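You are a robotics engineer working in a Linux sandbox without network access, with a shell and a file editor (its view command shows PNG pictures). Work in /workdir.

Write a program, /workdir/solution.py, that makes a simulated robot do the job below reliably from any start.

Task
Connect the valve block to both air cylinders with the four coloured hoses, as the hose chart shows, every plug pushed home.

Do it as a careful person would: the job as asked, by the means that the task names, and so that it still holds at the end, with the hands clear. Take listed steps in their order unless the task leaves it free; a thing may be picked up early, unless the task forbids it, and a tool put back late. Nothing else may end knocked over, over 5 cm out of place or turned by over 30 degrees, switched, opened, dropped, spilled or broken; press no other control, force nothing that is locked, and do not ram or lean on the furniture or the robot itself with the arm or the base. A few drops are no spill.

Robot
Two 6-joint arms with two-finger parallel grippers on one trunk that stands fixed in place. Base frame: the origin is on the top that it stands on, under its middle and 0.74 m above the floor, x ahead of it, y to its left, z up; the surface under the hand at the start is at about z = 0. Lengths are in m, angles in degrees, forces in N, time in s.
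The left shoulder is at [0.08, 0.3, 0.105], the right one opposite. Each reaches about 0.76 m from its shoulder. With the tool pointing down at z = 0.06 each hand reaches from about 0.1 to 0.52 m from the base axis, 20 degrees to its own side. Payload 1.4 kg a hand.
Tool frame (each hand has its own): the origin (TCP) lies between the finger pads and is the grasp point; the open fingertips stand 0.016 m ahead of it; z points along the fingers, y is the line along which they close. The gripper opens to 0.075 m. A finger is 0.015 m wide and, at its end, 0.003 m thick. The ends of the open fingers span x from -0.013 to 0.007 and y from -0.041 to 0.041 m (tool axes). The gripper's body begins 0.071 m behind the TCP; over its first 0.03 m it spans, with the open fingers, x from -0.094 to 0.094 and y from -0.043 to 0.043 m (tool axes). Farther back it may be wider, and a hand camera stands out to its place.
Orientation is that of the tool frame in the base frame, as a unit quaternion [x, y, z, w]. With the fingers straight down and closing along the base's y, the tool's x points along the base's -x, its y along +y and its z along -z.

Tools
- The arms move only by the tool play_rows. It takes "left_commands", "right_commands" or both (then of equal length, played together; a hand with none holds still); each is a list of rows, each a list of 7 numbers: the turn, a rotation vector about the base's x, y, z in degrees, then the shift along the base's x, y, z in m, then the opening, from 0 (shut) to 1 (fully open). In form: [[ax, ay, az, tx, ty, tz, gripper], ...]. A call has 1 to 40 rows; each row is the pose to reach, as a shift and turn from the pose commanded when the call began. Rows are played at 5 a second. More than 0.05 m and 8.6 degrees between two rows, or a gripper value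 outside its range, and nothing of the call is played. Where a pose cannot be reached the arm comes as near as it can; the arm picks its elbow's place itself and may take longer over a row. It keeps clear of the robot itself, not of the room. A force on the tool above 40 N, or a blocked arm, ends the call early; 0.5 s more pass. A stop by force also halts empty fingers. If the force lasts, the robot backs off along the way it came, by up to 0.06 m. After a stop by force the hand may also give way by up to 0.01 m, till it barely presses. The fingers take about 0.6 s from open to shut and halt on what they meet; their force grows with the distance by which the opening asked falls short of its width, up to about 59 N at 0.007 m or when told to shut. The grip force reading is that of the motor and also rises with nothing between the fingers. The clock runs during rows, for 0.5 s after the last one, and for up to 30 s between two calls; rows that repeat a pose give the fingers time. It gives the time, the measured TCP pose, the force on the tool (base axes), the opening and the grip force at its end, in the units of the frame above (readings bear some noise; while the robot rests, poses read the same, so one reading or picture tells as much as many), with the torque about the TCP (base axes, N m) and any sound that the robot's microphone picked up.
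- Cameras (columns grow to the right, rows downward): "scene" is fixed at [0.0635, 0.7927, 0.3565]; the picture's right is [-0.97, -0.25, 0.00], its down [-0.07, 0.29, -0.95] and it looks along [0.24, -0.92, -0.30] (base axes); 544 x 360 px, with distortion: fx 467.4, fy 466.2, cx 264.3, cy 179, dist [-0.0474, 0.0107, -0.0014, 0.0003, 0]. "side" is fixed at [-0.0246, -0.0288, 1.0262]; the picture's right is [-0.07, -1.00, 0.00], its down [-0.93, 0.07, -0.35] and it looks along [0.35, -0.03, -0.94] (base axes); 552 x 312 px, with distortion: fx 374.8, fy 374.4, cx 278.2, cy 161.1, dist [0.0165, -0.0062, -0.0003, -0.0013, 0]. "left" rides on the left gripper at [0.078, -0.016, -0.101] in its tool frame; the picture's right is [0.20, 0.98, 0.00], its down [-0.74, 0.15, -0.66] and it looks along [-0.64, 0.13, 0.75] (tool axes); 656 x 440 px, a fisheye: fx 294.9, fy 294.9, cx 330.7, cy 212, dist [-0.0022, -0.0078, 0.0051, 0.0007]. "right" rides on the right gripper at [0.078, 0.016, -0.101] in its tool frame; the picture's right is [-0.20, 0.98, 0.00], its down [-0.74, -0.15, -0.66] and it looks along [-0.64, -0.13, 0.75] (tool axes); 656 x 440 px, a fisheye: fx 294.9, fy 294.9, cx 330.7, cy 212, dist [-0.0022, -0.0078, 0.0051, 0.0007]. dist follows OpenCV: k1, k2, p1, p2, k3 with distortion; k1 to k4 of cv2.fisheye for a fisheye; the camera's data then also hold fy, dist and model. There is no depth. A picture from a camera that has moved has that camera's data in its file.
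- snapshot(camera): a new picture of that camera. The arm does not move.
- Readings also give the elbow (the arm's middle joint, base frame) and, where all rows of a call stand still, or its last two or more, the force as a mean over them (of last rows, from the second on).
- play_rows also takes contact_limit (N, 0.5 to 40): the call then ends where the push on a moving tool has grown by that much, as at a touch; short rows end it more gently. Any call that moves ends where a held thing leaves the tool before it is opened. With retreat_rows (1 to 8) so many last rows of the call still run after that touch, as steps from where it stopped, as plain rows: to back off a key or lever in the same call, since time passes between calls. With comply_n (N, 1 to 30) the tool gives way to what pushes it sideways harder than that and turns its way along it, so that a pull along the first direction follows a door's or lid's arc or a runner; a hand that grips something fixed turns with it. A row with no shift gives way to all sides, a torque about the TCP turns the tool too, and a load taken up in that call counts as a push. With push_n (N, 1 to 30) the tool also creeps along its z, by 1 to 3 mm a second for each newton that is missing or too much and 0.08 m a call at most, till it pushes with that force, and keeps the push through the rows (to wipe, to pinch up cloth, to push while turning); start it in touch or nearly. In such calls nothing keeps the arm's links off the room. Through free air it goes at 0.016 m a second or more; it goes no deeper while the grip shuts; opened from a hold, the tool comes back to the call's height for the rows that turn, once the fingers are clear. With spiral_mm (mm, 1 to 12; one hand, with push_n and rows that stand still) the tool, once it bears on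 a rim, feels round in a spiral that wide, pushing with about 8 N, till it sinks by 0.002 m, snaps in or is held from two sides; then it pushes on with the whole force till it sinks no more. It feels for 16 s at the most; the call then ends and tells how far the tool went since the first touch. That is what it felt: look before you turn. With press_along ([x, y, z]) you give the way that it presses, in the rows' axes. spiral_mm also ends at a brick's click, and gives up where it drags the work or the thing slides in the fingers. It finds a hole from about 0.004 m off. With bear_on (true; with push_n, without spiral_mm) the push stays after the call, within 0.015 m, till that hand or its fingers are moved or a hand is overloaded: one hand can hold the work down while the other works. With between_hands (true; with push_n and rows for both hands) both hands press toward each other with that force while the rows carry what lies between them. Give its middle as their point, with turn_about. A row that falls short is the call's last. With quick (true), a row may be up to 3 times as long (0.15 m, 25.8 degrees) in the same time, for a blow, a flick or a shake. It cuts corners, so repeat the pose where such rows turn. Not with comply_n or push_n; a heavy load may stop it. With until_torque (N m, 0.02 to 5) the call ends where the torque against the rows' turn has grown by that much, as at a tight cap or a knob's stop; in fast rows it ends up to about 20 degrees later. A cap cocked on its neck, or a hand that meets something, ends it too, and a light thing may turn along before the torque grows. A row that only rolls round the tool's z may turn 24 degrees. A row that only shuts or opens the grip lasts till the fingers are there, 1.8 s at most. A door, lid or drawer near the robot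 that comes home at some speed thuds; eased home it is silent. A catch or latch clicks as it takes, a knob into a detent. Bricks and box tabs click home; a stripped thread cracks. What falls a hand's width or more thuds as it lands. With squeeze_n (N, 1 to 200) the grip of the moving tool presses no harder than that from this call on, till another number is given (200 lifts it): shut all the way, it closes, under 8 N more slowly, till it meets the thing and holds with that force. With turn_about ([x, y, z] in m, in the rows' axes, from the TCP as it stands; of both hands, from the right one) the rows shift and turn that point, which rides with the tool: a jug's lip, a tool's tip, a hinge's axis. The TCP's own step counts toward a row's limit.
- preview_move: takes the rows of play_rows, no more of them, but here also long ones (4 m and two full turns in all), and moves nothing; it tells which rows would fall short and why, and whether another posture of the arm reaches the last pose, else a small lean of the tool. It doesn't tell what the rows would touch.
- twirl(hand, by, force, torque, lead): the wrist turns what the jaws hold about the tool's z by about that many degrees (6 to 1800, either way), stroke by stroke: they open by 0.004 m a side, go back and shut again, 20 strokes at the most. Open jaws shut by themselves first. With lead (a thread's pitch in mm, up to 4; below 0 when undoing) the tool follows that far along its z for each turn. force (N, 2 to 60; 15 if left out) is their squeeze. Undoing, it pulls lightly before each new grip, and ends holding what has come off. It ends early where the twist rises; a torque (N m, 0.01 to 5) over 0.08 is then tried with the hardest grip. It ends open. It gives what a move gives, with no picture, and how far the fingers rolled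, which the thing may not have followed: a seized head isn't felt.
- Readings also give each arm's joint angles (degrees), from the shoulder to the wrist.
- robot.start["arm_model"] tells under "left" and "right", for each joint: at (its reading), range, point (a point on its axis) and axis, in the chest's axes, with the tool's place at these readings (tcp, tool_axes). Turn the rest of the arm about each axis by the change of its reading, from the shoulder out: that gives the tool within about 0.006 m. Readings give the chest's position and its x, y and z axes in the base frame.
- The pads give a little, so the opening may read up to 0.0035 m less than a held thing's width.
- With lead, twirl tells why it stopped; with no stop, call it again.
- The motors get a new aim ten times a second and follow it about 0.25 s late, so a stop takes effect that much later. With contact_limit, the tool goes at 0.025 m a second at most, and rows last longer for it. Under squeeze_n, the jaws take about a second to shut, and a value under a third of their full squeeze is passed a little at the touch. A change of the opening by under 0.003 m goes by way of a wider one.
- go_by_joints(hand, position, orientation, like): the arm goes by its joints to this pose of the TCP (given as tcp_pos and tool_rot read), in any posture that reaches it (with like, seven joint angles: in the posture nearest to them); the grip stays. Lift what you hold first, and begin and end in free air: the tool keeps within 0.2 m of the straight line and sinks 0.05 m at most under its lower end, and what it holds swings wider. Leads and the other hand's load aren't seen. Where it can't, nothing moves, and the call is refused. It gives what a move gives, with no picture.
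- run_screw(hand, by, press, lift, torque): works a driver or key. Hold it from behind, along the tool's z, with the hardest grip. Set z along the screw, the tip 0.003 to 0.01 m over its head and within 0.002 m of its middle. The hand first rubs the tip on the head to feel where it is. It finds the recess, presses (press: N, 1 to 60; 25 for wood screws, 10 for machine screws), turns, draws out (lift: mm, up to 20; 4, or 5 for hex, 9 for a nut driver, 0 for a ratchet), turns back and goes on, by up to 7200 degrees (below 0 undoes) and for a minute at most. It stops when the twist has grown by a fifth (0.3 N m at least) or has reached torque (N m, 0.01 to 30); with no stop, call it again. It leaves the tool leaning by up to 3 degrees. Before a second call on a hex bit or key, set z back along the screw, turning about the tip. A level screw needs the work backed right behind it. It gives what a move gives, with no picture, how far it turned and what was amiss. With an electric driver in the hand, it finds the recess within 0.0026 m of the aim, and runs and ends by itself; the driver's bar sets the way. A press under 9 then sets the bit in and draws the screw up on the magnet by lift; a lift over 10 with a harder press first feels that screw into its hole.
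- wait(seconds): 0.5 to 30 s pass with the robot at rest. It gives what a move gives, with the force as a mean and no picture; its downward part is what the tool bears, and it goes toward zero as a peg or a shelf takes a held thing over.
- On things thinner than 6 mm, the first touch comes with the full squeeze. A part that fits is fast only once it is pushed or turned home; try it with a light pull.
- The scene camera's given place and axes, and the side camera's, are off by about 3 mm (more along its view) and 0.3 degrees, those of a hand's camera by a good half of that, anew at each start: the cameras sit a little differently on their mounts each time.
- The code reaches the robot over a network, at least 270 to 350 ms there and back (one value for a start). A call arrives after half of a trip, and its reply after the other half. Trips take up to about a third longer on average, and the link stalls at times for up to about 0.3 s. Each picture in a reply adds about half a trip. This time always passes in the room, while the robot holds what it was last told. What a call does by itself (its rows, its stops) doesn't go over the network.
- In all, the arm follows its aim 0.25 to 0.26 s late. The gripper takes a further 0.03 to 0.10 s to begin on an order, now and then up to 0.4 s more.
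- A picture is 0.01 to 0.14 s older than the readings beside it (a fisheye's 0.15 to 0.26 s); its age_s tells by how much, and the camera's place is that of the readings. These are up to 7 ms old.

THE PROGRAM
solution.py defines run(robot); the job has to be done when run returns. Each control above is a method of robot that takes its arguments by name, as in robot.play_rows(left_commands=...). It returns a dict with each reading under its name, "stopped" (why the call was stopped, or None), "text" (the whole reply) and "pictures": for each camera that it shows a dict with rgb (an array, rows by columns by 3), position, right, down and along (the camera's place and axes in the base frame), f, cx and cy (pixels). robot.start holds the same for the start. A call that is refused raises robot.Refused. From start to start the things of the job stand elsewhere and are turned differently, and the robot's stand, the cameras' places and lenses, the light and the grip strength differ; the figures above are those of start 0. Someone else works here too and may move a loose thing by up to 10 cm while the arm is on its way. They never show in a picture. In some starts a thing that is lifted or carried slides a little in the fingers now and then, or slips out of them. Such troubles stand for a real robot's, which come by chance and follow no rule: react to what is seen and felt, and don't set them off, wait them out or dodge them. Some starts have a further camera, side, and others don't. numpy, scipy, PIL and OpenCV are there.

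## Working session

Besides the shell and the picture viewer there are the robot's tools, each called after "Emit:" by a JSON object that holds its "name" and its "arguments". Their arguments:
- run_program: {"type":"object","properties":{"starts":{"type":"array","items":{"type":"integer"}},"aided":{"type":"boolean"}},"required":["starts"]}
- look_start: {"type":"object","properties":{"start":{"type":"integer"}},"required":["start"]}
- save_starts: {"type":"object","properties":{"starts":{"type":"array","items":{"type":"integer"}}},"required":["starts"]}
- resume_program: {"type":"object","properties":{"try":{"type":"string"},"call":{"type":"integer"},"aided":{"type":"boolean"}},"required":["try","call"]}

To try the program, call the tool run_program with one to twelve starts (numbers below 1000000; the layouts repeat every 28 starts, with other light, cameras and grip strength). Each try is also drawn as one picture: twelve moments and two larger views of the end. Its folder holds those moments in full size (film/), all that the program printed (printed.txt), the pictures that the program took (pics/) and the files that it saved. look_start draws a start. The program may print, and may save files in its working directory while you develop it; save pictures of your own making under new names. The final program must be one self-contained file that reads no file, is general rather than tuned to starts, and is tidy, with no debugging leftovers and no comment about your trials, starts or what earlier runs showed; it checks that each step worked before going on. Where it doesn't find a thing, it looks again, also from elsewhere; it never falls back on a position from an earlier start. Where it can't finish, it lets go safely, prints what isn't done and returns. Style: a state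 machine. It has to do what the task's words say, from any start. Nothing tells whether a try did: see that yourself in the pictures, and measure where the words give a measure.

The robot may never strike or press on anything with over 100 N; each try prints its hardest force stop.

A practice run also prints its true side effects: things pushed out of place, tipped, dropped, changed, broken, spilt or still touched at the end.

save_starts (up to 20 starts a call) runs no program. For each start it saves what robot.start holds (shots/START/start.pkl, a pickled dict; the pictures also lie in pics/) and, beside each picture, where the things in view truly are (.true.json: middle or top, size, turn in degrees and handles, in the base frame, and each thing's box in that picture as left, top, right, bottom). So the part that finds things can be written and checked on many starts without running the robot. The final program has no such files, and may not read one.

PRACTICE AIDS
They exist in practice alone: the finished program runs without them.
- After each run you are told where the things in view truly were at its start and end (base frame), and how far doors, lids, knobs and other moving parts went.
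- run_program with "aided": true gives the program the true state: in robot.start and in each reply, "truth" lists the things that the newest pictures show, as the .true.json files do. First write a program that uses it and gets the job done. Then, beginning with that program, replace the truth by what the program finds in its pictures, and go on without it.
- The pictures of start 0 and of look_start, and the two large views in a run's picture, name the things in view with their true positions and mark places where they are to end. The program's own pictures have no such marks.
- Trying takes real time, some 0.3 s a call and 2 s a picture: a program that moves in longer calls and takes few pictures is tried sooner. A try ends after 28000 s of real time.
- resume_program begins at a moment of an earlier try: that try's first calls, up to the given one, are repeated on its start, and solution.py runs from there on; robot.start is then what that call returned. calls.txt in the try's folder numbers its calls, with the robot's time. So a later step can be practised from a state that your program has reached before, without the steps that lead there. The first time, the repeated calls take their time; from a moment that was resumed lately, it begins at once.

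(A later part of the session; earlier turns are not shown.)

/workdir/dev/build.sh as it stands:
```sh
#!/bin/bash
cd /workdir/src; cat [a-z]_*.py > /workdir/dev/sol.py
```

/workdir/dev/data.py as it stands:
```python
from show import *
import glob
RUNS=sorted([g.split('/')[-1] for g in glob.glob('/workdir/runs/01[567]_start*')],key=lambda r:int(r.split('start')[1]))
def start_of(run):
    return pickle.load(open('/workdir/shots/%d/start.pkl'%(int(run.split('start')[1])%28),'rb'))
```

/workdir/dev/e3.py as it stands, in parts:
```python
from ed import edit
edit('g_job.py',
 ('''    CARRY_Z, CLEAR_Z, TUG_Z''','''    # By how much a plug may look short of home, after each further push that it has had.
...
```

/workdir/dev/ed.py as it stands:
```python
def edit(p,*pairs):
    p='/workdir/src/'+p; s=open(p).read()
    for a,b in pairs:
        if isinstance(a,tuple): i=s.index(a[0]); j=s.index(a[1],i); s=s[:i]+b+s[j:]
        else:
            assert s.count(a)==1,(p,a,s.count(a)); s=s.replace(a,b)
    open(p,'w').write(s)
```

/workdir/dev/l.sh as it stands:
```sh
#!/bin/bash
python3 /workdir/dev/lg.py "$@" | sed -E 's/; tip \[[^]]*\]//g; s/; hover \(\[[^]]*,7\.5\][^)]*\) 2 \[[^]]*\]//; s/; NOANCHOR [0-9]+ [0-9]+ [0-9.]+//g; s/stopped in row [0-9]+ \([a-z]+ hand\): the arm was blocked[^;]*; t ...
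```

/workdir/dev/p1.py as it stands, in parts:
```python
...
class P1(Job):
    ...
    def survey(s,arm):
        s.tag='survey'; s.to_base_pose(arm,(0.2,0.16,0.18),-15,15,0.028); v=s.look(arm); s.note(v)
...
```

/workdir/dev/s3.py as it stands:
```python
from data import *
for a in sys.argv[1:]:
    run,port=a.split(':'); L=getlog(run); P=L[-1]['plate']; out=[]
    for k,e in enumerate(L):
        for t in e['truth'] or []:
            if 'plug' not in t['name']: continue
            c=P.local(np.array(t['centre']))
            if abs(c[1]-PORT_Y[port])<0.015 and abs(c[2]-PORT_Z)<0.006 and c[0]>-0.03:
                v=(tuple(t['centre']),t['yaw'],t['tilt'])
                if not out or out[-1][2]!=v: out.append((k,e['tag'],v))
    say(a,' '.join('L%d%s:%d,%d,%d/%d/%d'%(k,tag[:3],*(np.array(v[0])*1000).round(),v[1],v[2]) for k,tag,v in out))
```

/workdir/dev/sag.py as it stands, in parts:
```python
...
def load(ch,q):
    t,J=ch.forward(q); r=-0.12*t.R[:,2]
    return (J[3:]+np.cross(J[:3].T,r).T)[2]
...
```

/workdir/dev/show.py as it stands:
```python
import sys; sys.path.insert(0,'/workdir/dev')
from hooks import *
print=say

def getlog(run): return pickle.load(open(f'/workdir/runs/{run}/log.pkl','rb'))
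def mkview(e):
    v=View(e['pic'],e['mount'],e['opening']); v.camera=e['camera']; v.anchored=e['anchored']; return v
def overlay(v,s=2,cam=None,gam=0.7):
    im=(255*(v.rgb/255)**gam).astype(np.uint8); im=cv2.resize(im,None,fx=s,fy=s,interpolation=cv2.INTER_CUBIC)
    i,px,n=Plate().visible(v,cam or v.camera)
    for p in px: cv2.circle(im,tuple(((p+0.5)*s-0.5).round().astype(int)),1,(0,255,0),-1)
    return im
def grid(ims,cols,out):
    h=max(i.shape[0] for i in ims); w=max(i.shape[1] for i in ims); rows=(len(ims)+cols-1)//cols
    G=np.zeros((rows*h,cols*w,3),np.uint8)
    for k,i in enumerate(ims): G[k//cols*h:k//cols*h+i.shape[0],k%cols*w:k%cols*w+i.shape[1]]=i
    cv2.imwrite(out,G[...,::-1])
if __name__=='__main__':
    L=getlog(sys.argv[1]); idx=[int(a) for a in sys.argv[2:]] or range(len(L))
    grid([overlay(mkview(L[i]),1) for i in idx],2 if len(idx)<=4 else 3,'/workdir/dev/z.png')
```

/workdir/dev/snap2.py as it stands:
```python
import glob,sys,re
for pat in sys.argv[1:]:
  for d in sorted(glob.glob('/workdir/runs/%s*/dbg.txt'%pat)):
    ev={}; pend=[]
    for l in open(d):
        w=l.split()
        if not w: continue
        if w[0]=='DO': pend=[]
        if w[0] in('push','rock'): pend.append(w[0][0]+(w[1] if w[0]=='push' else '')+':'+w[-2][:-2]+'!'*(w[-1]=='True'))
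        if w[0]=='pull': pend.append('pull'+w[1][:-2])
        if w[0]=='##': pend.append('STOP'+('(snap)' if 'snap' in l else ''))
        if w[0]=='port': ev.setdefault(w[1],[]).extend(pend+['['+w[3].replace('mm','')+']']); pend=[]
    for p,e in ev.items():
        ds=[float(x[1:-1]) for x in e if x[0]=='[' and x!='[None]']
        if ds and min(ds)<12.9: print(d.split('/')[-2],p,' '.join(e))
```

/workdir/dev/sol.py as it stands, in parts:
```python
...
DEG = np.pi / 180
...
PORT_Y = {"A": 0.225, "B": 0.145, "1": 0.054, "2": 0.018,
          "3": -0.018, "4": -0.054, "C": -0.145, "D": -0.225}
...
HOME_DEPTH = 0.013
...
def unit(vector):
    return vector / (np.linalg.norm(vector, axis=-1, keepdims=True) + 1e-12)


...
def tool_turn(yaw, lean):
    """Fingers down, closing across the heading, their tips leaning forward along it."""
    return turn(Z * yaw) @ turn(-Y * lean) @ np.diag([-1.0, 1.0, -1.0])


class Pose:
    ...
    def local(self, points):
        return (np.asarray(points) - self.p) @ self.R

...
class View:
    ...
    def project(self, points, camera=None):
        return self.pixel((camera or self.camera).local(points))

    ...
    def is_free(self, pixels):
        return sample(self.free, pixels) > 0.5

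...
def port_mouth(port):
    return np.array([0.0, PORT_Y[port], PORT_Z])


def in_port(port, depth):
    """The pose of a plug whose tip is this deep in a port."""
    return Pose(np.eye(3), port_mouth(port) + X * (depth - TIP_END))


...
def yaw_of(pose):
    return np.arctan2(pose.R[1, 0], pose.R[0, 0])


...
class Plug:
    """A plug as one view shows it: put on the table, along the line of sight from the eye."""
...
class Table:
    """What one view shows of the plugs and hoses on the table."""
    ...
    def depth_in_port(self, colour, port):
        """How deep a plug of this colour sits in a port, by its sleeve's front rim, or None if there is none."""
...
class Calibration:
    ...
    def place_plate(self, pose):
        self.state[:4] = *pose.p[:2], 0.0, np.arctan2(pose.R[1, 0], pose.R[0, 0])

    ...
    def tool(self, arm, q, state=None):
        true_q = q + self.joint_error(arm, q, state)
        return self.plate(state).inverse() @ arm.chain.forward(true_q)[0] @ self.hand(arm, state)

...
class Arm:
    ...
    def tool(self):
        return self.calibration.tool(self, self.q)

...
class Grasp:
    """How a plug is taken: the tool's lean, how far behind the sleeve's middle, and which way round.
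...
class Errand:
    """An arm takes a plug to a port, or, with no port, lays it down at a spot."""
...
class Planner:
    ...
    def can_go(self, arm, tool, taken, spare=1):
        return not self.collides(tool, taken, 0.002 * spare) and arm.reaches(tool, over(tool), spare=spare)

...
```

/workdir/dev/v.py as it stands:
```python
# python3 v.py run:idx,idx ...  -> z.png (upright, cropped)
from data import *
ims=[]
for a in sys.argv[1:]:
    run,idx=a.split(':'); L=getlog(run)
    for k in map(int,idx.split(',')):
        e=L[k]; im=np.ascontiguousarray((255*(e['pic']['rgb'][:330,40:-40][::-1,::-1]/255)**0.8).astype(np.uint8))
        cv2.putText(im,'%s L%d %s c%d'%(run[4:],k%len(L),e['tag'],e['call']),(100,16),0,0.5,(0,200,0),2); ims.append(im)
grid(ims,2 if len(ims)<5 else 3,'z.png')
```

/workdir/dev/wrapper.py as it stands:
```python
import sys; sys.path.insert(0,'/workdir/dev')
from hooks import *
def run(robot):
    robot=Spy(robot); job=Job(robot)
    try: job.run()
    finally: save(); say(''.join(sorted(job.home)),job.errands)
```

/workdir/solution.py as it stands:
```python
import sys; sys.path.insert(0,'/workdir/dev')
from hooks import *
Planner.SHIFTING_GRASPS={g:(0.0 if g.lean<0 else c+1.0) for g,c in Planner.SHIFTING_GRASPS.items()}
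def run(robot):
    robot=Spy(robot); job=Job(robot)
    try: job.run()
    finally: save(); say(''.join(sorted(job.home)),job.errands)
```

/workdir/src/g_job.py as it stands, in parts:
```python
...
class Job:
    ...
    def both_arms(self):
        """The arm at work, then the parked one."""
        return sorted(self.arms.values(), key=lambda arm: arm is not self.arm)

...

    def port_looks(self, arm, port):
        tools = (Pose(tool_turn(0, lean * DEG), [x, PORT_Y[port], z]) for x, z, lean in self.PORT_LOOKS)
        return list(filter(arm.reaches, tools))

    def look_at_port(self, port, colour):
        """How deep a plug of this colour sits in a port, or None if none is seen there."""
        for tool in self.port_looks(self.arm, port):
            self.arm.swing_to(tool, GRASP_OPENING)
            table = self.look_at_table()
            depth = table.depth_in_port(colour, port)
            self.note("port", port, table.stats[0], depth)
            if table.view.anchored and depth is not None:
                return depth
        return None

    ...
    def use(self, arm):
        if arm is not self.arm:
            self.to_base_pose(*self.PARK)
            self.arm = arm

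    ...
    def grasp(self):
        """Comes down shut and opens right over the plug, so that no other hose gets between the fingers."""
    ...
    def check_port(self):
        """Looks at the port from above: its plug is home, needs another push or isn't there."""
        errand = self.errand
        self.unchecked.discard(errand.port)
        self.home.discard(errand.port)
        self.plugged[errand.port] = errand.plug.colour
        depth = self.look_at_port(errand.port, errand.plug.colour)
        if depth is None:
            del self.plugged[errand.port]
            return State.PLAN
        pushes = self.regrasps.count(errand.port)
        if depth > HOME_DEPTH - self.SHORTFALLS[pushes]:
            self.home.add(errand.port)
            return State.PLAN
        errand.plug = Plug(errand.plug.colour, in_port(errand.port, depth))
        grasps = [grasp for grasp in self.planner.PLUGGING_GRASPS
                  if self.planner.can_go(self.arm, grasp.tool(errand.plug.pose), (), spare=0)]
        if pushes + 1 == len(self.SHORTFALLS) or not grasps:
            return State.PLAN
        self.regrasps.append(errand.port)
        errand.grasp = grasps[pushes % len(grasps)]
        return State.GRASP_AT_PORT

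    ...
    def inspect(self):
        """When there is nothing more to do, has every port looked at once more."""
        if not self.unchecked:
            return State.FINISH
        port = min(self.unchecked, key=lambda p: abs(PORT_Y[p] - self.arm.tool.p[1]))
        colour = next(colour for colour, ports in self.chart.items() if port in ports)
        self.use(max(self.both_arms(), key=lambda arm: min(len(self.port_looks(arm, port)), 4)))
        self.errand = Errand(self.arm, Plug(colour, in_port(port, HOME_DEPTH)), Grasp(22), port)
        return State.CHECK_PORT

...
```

```bash
cd /workdir; python3 dev/snap2.py 033 | cut -c1-260; grep -v "    look [0-9]* [lr] " runs/033_start144/dbg.txt | awk '/^DO left blu/{f=1} f{print; n++} n>62{exit}' | cut -c1-170; for d in runs/033*; do echo "$(basename $d): $(grep -h 'EXC\|^DO.* -15/' $d/dbg.txt | sed -E 's/ +/ /g; s/EXC //; s/ Lost//; s/DO .* -15.*/B/' | tr '\n' ';')"; done; cd dev; python3 s3.py 033_start144:A 032_start122:A
```

```text
033_start144 A p14:15.8! pull8.4 [11.0] p14:16.9 p18:18.0 p22:20.3 pull8.9 [12.2] p14:17.2 p18:19.7 STOP [12.2] p14:17.8 STOP [11.6] [11.4]
DO left blu(-78,61,-11|0.94) 22/6/0 -> 2 call 39 look 15 t 124 cpu 2.1
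   hover ([-78.8, 60.3, 7.5] -6.55 0.91) 2 [0.6, 0.1, 0.0]
   down [1.9, -0.1, -0.6]
   grip 13.4mm
   colour 0.94
   first fit 0.82 [-0.7, 0.0, 11.2] -0.6mm
   held 0.80 [0.1, 0.0, 0.0, -0.0, -0.0, 0.3]
   held 0.82 [0.2, 0.0, 0.0, 0.0, -0.1, 0.3]
   tip [6.8, 0.1, -0.2]
   push 14 16.0mm True
   pull 9.0mm
   port 2 0.98 13.0mm
PLUGS 2 red(-140,-90,10|0.88) red(-123,-169,10|0.95) yel(-197,223,14|0.81) yel(-174,145,12|0.93) blu(-65,142,-5|0.99) bla(-95,-10,17|0.95) bla(-75,-87,17|0.92)
DO left blu(-65,142,-5|0.99) 27/6/0 -> A call 69 look 23 t 185 cpu 1.2
   hover ([-65.9, 142.1, 7.5] -3.34 1.00) 2 [-0.0, 0.4, 0.0]
   down [0.1, 0.2, -0.9]
   grip 13.4mm
   colour 0.97
   first fit 0.80 [-0.1, 0.1, 11.3] -0.2mm
  LOOK 27 l 159 0.81 [ 0.1 -0.3  0. ] [ 1.  -0.3  1.9]
   held 0.50 [0.3, 0.1, 0.0, -0.0, -0.0, 0.3]
   held 0.68 [0.5, 0.1, 0.1, 0.0, 0.0, 0.1]
   tip [6.3, 0.4, 0.2]
   push 14 15.8mm True
   pull 8.4mm
   port A 0.95 11.0mm
   grip 13.9mm
   colour 0.91
   first fit 0.76 [-6.8, -0.1, 11.0] 2.2mm
   push 14 16.9mm False
   push 18 18.0mm False
   push 22 20.3mm False
   pull 8.9mm
   port A 0.99 12.2mm
   grip 13.5mm
   colour 0.82
   first fit 0.66 [-3.9, 0.3, 11.7] 0.9mm
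   push 14 17.2mm False
   push 18 19.7mm False
   ## 123 290.8 stopped in row 4 (left hand): the arm was blocked; the commanded pose is now the measured one ['stopped in row 4 (left hand): the arm was blocked; the com
   slipped 13.5mm
  EXC push_home Lost
  RESYNC True [ 0.1  0.   1.  -1.8 -1.2 -0. ]
   port A 0.99 12.2mm
   grip 13.4mm
   colour 0.84
   first fit 0.80 [-7.4, 0.0, 14.6] 1.0mm
   push 14 17.8mm False
   ## 134 311.0 stopped in row 4 (left hand): the arm was blocked; the commanded pose is now the measured one ['stopped in row 4 (left hand): the arm was blocked; the com
   slipped 13.3mm
  EXC push_home Lost
  RESYNC True [-0.1 -1.6  3.1 -3.7 -1.1 -0. ]
   port A 0.99 11.6mm
PLUGS 2A red(-140,-90,10|0.88) red(-123,-169,10|0.95) yel(-197,223,14|0.81) yel(-174,145,12|0.93) bla(-99,-9,24|0.84) bla(-79,-85,13|0.73)
DO right red(-140,-90,10|0.88) -15/-8/0 -> ([-220.0, -10.0], 0) call 138 look 40 t 318 cpu 5.7
   hover ([-137.6, -91.2, 7.5] 13.99 0.98) 2 [-3.3, -0.5, 0.0]
   down [0.4, -0.3, 3.5]
   grip 13.7mm
PLUGS 2A red(-219,-4,36|0.82) red(-143,-153,-3|0.89) yel(-197,223,14|0.81) yel(-123,149,13|0.93) bla(-96,-10,14|0.89) bla(-95,-95,11|0.70)
DO right red(-143,-153,-3|0.89) -15/-8/0 -> ([-140.0, -200.0], 0) call 161 look 46 t 384 cpu 1.0
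   hover ([-139.6, -155.9, 7.5] -1.83 1.00) 2 [-3.3, 1.1, 0.0]
   down [0.3, 1.7, 1.5]
   grip 13.4mm
033_start139:  hover; hover; hover; lift;
033_start144:  push_home; push_home;B;B;
033_start148:  lift;B; hover;B;B;
033_start152: B; grasp;B;B;B;B;B;B;
033_start144:A L29ent:585,172,36/-135/91 L30che:589,168,36/-135/91 L32gra:589,168,36/-134/90 L33che:589,168,36/-135/89 L35gra:589,168,36/-134/89 L36che:589,168,36/-135/89 L38gra:589,168,36/-134/89 L39che:588,168,36/-135/89 L75pla:588,168,36/-134/90
032_start122:A L57ent:585,172,36/-135/92 L58che:589,168,36/-135/91 L60gra:589,168,36/-136/91 L64che:589,168,36/-135/89
```

```bash
cd /workdir/dev; cat > dp.py <<'EOF'
from data import *
import glob,os
from multiprocessing import Pool
COL={p:c for c,ps in {'red':'1B','blue':'2A','yellow':'3D','black':'4C'}.items() for p in ps}
def one(run):
    L=getlog(run); out=[]
    for k,e in enumerate(L):
        if e['tag']!='check_port' or not e['anchored']: continue
        v=mkview(e); t=Table(v,e['plugged']); P=e['plate']
        for port in e['plugged']:
            m=port_mouth(port); eye=v.camera.p-m
            if np.linalg.norm(eye)>0.3 or not v.is_free(v.project(m+np.array([[0.005,0,0.0075],[-0.025,0,0.0075]]))).all(): continue
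            tr=[t_ for t_ in e['truth'] if t_['name']==COL[port]+' hose plug' and np.linalg.norm(P.local(np.array(t_['centre']))-m+X*0.014)<0.012]
            if not tr: continue
            d=t.depth_in_port(COL[port],port)
            out.append((run,k,port,eye,d,tr[0]['centre'],abs(yaw_of(P))>0.3))
    return out
if __name__=='__main__':
    runs=[os.path.basename(d) for p in('027','028','032','033') for d in sorted(glob.glob('/workdir/runs/%s_*'%p))]
    with Pool(2) as p: R=sum(p.map(one,runs),[])
    pickle.dump(R,open('dp.pkl','wb')); say(len(R))
EOF
time python3 dp.py; cat > dp2.py <<'EOF'
from data import *
R=pickle.load(open('dp.pkl','rb'))
ok=[r for r in R if r[4] is not None and (round(r[5][0]*1000) in(398,448) or r[6] and round(r[5][0]*1000) in (589,532,468,443,417,392,327,271))]
th=np.array([np.degrees(np.arccos(-r[3][0]/np.linalg.norm(r[3]))) for r in ok]); side=np.array([abs(r[3][1]) for r in ok]); d=np.array([r[4]*1000 for r in ok]); port=np.array([r[2] for r in ok])
for s0,s1 in((0,0.04),(0.04,0.08),(0.08,0.12),(0.12,0.16),(0.16,0.3)):
    say('aside',s0,s1,end=': ')
    for a,b in((25,38),(38,47),(47,55),(55,62),(62,90)):
        m=(th>=a)&(th<b)&(side>=s0)&(side<s1)
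        if m.sum(): say('| %d-%d n%d %.1f [%.1f %.1f]'%(a,b,m.sum(),np.median(d[m]),*np.percentile(d[m],[5,95])),end=' ')
    say()
for r,t in zip(ok,th):
    if r[6] and r[2]=='A': say(r[0][4:],r[1],(r[3]*1000).round().astype(int),round(t),round(r[4]*1000,1),end='; ')
EOF
python3 dp2.py
```

```text
1147
aside 0 0.04: | 25-38 n5 12.4 [11.1 12.6] | 38-47 n15 12.8 [11.9 13.5] | 47-55 n72 13.4 [13.0 13.7] | 55-62 n101 13.4 [13.2 13.8] | 62-90 n124 13.4 [13.2 13.8] 
aside 0.04 0.08: | 38-47 n10 13.2 [12.9 13.8] | 47-55 n34 13.4 [13.0 13.7] | 55-62 n66 13.4 [13.2 13.8] | 62-90 n67 13.4 [13.2 13.8] 
aside 0.08 0.12: | 47-55 n16 13.2 [12.7 13.6] | 55-62 n65 13.4 [13.0 13.6] | 62-90 n131 13.4 [13.0 13.6] 
aside 0.12 0.16: | 47-55 n6 13.2 [13.2 13.7] | 55-62 n26 13.2 [13.0 13.6] | 62-90 n112 13.4 [13.0 13.6] 
aside 0.16 0.3: | 55-62 n18 13.2 [12.4 13.6] | 62-90 n206 13.2 [12.6 13.6] 
start10 153 [-120  -94  143] 55 13.2; start10 154 [-129  -18  114] 42 12.4; start4 14 [-129  -16  113] 41 11.6; start4 17 [-124  -13  112] 42 12.2; start4 20 [-128  -14  117] 43 13.0; start4 30 [-115 -221  143] 66 16.2; start4 78 [-115  -92  143] 56 13.6; start4 88 [-115 -183  142] 64 12.6; start4 121 [-114 -227  142] 67 13.0; start4 122 [-115 -186  141] 64 13.4; start4 123 [-113  -96  144] 57 13.4; start4 124 [-129  -17  117] 43 12.0; start122 58 [-149  -17  100] 34 11.4; start122 61 [-150  -16  103] 35 12.6; start122 64 [-145  -16  100] 35 12.4; start122 84 [-134  -96  114] 48 12.8; start122 87 [-129  -94  116] 49 13.4; start122 100 [-119 -186  145] 63 13.0; start122 135 [-118 -225  143] 66 12.2; start122 136 [-117 -187  143] 64 13.0; start122 137 [-134  -97  117] 49 14.2; start122 138 [-150  -17  101] 34 12.6; start144 30 [-145  -18   94] 33 11.0; start144 33 [-131  -18  117] 42 12.2; start144 36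 [-127  -15  108] 41 12.2; 
real	1m13.525s
user	1m16.859s
sys	0m4.918s
```

```bash
cd /workdir/dev; cat > e5.py <<'EOF'
from ed import edit
edit('g_job.py',
 (('''    def port_looks(self, arm, port):''','''    def look_at_port(self'''),'''    def squareness(self, arm, tool, port):
        """The angle at which the camera sees a port's axis, up to the one that shows a plug's depth well."""
        return min(np.arccos(unit(port_mouth(port) - (tool @ arm.mount).p)[0]), 52 * DEG)

    def port_looks(self, arm, port):
        """Poses that look at a port, from above it or, at the end of the arm's reach, from aside; the best first."""
        tools = (Pose(tool_turn(0, lean * DEG), [x, PORT_Y[port] - np.copysign(aside, PORT_Y[port]), z])
                 for aside in (0, 0.06, 0.12) for x, z, lean in self.PORT_LOOKS)
        return sorted(filter(arm.reaches, tools), key=lambda tool: -self.squareness(arm, tool, port))[:5]

    def port_grasps(self, arm, plug):
        return [grasp for grasp in self.planner.PLUGGING_GRASPS
                if self.planner.can_go(arm, grasp.tool(plug.pose), (), spare=0)]

'''),
 ('''        grasps = [grasp for grasp in self.planner.PLUGGING_GRASPS
                  if self.planner.can_go(self.arm, grasp.tool(errand.plug.pose), (), spare=0)]
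''','''        grasps = self.port_grasps(self.arm, errand.plug)
'''),
 ('''        self.use(max(self.both_arms(), key=lambda arm: min(len(self.port_looks(arm, port)), 4)))
        self.errand = Errand(self.arm, Plug(colour, in_port(port, HOME_DEPTH)), Grasp(22), port)
''','''        plug = Plug(colour, in_port(port, HOME_DEPTH))
        self.use(max(self.both_arms(), key=lambda arm: len(self.port_grasps(arm, plug))))
        self.errand = Errand(self.arm, plug, Grasp(22), port)
'''),
)
EOF
python3 e5.py; bash build.sh; python3 final.py; cat > pl.py <<'EOF'
from data import *
import types
for run in ('033_start144','032_start122','028_start70','033_start152','032_start121','032_start134'):
    L=getlog(run); robot=types.SimpleNamespace(start=start_of(run),n=0); job=Job(robot); job.calibration.place_plate(L[-1]['plate']); job.survey.tall*=0
    say(run)
    for arm in job.arms.values():
        s=''
        for port in PORT_Y:
            ls=job.port_looks(arm,port); g=len(job.port_grasps(arm,Plug('red',in_port(port,HOME_DEPTH))))
            s+=' %s:g%d n%d'%(port,g,len(ls))+(' a%d/%d'%(round(abs(ls[0].p[1]-PORT_Y[port])*100),np.degrees(np.arccos(unit(port_mouth(port)-(ls[0]@arm.mount).p)[0]))) if ls else '')
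        say('  ',arm.side[0],s)
EOF
python3 pl.py
```

```text
unused ['_', '__init__', '__matmul__', 'align', 'back_out', 'check_port', 'find_plate', 'grasp_at_port', 'hover', 'inspect', 'lay_down', 'let_go', 'lift', 'plan', 'push_home', 'read_chart']
1863 lines; long: []
033_start144
   l  A:g4 n5 a12/59 B:g5 n5 a6/54 1:g5 n5 a6/54 2:g5 n5 a6/54 3:g5 n5 a6/52 4:g5 n5 a6/52 C:g5 n5 a6/52 D:g5 n5 a6/52
   r  A:g0 n0 B:g0 n0 1:g0 n5 a12/69 2:g0 n5 a6/52 3:g0 n0 4:g5 n5 a0/66 C:g5 n5 a0/66 D:g5 n5 a0/66
032_start122
   l  A:g3 n5 a12/58 B:g5 n5 a6/53 1:g5 n5 a6/53 2:g5 n5 a6/53 3:g5 n5 a12/56 4:g5 n5 a12/56 C:g5 n5 a12/56 D:g5 n5 a12/56
   r  A:g0 n0 B:g0 n0 1:g0 n4 a12/63 2:g0 n5 a12/69 3:g0 n0 4:g5 n3 a0/51 C:g5 n5 a0/66 D:g5 n5 a0/66
028_start70
   l  A:g5 n5 a0/58 B:g5 n5 a6/53 1:g5 n3 a0/40 2:g2 n1 a0/33 3:g0 n5 a12/55 4:g0 n3 a12/49 C:g0 n0 D:g0 n0
   r  A:g0 n4 a12/56 B:g4 n5 a6/52 1:g5 n5 a6/59 2:g5 n5 a0/59 3:g5 n5 a0/59 4:g5 n5 a0/59 C:g5 n5 a0/66 D:g5 n5 a0/66
033_start152
   l  A:g5 n5 a0/65 B:g5 n5 a0/65 1:g5 n5 a0/65 2:g5 n5 a0/65 3:g5 n5 a0/65 4:g5 n5 a0/58 C:g5 n5 a6/59 D:g2 n5 a12/62
   r  A:g0 n0 B:g0 n1 a12/44 1:g0 n5 a12/56 2:g1 n5 a12/56 3:g4 n2 a0/41 4:g5 n4 a0/50 C:g5 n5 a0/58 D:g5 n5 a0/65
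032_start121
   l  A:g5 n5 a0/66 B:g5 n5 a0/66 1:g5 n5 a0/66 2:g5 n5 a0/58 3:g5 n5 a0/58 4:g5 n5 a6/59 C:g1 n5 a12/56 D:g0 n2 a12/49
   r  A:g0 n1 a12/43 B:g0 n5 a12/56 1:g5 n5 a12/62 2:g5 n5 a6/58 3:g5 n5 a0/58 4:g5 n5 a0/58 C:g5 n5 a0/65 D:g5 n5 a0/65
032_start134
   l  A:g5 n5 a0/65 B:g5 n5 a0/58 1:g5 n5 a0/50 2:g5 n3 a0/41 3:g2 n5 a12/62 4:g0 n5 a12/56 C:g0 n1 a12/44 D:g0 n0
   r  A:g0 n5 a12/56 B:g5 n5 a12/62 1:g5 n5 a0/58 2:g5 n5 a0/58 3:g5 n5 a0/65 4:g5 n5 a0/65 C:g5 n5 a0/65 D:g5 n5 a0/65
```

```bash
cd /workdir/dev; cat > e6.py <<'EOF'
from ed import edit
edit('g_job.py',
 ('''        tools = (Pose(tool_turn(0, lean * DEG), [x, PORT_Y[port] - np.copysign(aside, PORT_Y[port]), z])
                 for aside in (0, 0.06, 0.12) for x, z, lean in self.PORT_LOOKS)
''','''        ys = [y for y in PORT_Y[port] + np.array([0, -0.06, 0.06, -0.12, 0.12]) if abs(y) < PORT_Y["A"] + 0.01]
        tools = (Pose(tool_turn(0, lean * DEG), [x, y, z]) for y in ys for x, z, lean in self.PORT_LOOKS)
'''),
 ('''), 52 * DEG)''','''), 50 * DEG)'''),
)
EOF
python3 e6.py; bash build.sh; python3 final.py; python3 pl.py; cp wrapper.py ../solution.py; for d in ../runs/033_start139 ../runs/033_start148; do grep -v "    look [0-9]* [lr] " $d/dbg.txt | grep -B4 "EXC" | cut -c1-200; done
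```

```text
unused ['_', '__init__', '__matmul__', 'align', 'back_out', 'check_port', 'find_plate', 'grasp_at_port', 'hover', 'inspect', 'lay_down', 'let_go', 'lift', 'plan', 'push_home', 'read_chart']
1863 lines; long: []
033_start144
   l  A:g4 n5 a12/59 B:g5 n5 a0/50 1:g5 n5 a0/50 2:g5 n5 a0/50 3:g5 n5 a0/50 4:g5 n5 a0/50 C:g5 n5 a0/50 D:g5 n5 a0/50
   r  A:g0 n0 B:g0 n0 1:g0 n5 a12/69 2:g0 n5 a6/52 3:g0 n5 a6/66 4:g5 n5 a0/66 C:g5 n5 a0/66 D:g5 n5 a0/66
032_start122
   l  A:g3 n5 a12/58 B:g5 n5 a6/53 1:g5 n5 a0/50 2:g5 n5 a0/50 3:g5 n5 a0/50 4:g5 n5 a0/50 C:g5 n5 a0/50 D:g5 n5 a0/50
   r  A:g0 n0 B:g0 n0 1:g0 n4 a12/63 2:g0 n5 a12/69 3:g0 n5 a6/66 4:g5 n5 a0/51 C:g5 n5 a0/66 D:g5 n5 a0/66
028_start70
   l  A:g5 n5 a0/58 B:g5 n5 a0/50 1:g5 n5 a6/51 2:g2 n5 a12/55 3:g0 n5 a12/55 4:g0 n3 a12/49 C:g0 n0 D:g0 n0
   r  A:g0 n4 a12/56 B:g4 n5 a6/52 1:g5 n5 a0/51 2:g5 n5 a0/59 3:g5 n5 a0/59 4:g5 n5 a0/59 C:g5 n5 a0/66 D:g5 n5 a0/66
033_start152
   l  A:g5 n5 a0/65 B:g5 n5 a0/65 1:g5 n5 a0/65 2:g5 n5 a0/65 3:g5 n5 a0/65 4:g5 n5 a0/58 C:g5 n5 a0/50 D:g2 n5 a6/51
   r  A:g0 n0 B:g0 n1 a12/44 1:g0 n5 a12/56 2:g1 n5 a12/56 3:g4 n5 a6/51 4:g5 n5 a0/50 C:g5 n5 a0/58 D:g5 n5 a0/65
032_start121
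   l  A:g5 n5 a0/66 B:g5 n5 a0/66 1:g5 n5 a0/66 2:g5 n5 a0/58 3:g5 n5 a0/58 4:g5 n5 a0/50 C:g1 n5 a12/56 D:g0 n2 a12/49
   r  A:g0 n1 a12/43 B:g0 n5 a12/56 1:g5 n5 a6/51 2:g5 n5 a0/50 3:g5 n5 a0/58 4:g5 n5 a0/58 C:g5 n5 a0/65 D:g5 n5 a0/65
032_start134
   l  A:g5 n5 a0/65 B:g5 n5 a0/58 1:g5 n5 a0/50 2:g5 n5 a6/51 3:g2 n5 a6/51 4:g0 n5 a12/56 C:g0 n1 a12/44 D:g0 n0
   r  A:g0 n5 a12/56 B:g5 n5 a6/51 1:g5 n5 a0/58 2:g5 n5 a0/58 3:g5 n5 a0/65 4:g5 n5 a0/65 C:g5 n5 a0/65 D:g5 n5 a0/65
PLUGS C42AB13 yel(-58,-59,5|0.69)
DO right yel(-58,-59,5|0.69) 22/10/0 -> D call 316 look 90 t 681 cpu 2.5
   hover ([-61.1, -57.6, 7.5] 8.57 0.86) 2 [3.0, 0.8, 0.0]
   changed True
  EXC hover Lost
PLUGS C42AB13 yel(-58,-56,5|0.98)
DO right yel(-58,-56,5|0.98) 32/6/0 -> D call 322 look 92 t 702 cpu 5.9
   hover ([-60.8, -57.6, 7.5] 8.94 0.90) 2 [-0.1, 0.3, 0.0]
   changed True
  EXC hover Lost
PLUGS C42AB13 yel(-60,-57,8|0.97)
DO right yel(-60,-57,8|0.97) 22/6/0 -> D call 327 look 94 t 716 cpu 4.5
   hover ([-58.4, -57.2, 7.5] 7.09 0.77) 2 [0.2, -0.2, 0.0]
   changed True
  EXC hover Lost
--
   hover ([-61.5, -57.5, 7.5] 10.03 0.73) 2 [0.6, 0.7, 0.0]
   down [0.8, -0.5, -0.4]
   grip 2.7mm
   held back [21.6, 6.4, -2.9]
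  EXC lift Lost
   grip 13.3mm
   colour 0.97
   first fit 0.60 [-0.1, -0.2, 11.2] -1.2mm
   slipped 0.0mm
  EXC lift Lost
--
   port A 0.97 13.0mm
PLUGS 4C2A red(-156,-90,-13|0.97) red(-216,-165,-18|0.90) yel(-182,145,12|0.97) yel(-159,67,15|1.00)
DO left yel(-159,67,15|1.00) -15/-8/0 -> ([-160.0, 0.0], 0) call 155 look 45 t 324 cpu 2.2
   hover None
  EXC hover Lost
```

```bash
cd /workdir/dev; W=300 bash l.sh 033_start139 | tail -12; python3 v.py 033_start139:91,93,98,102,103,108
```

```text
left blu(-126,129,45|0.95) 22/6/0 -> A L40
right red(-111,-202,27|0.82) 22/6/0 -> ([-140,10],0) L48
left red(-140,11,22|0.86) 22/6/0 -> B L54
left red(-161,-136,-94|0.91) 22/6/0 -> 1 L64
left yel(-187,153,-32|0.97) 10/-8/0 -> ([-120,-20],0) L73
left yel(-136,197,50|0.99) 22/6/0 -> 3 L79
right yel(-58,-59,5|0.69) 22/10/0 -> D L90; changed True; EXC hover Lost
right yel(-58,-56,5|0.98) 32/6/0 -> D L92; changed True; EXC hover Lost
right yel(-60,-57,8|0.97) 22/6/0 -> D L94; changed True; EXC hover Lost
right yel*(-60,-57,8|0.97) 20/55/0 -> ([-150,-200],0) L96; grip 2.7; held back [21.6,6.4,-2.9]; EXC lift Lost
right yel(-51,-65,16|0.90) 10/42/0 -> ([-120,-220],0) L102; grip 2.5
right yel(-112,-244,-27|0.98) 22/6/0 -> D L109
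```

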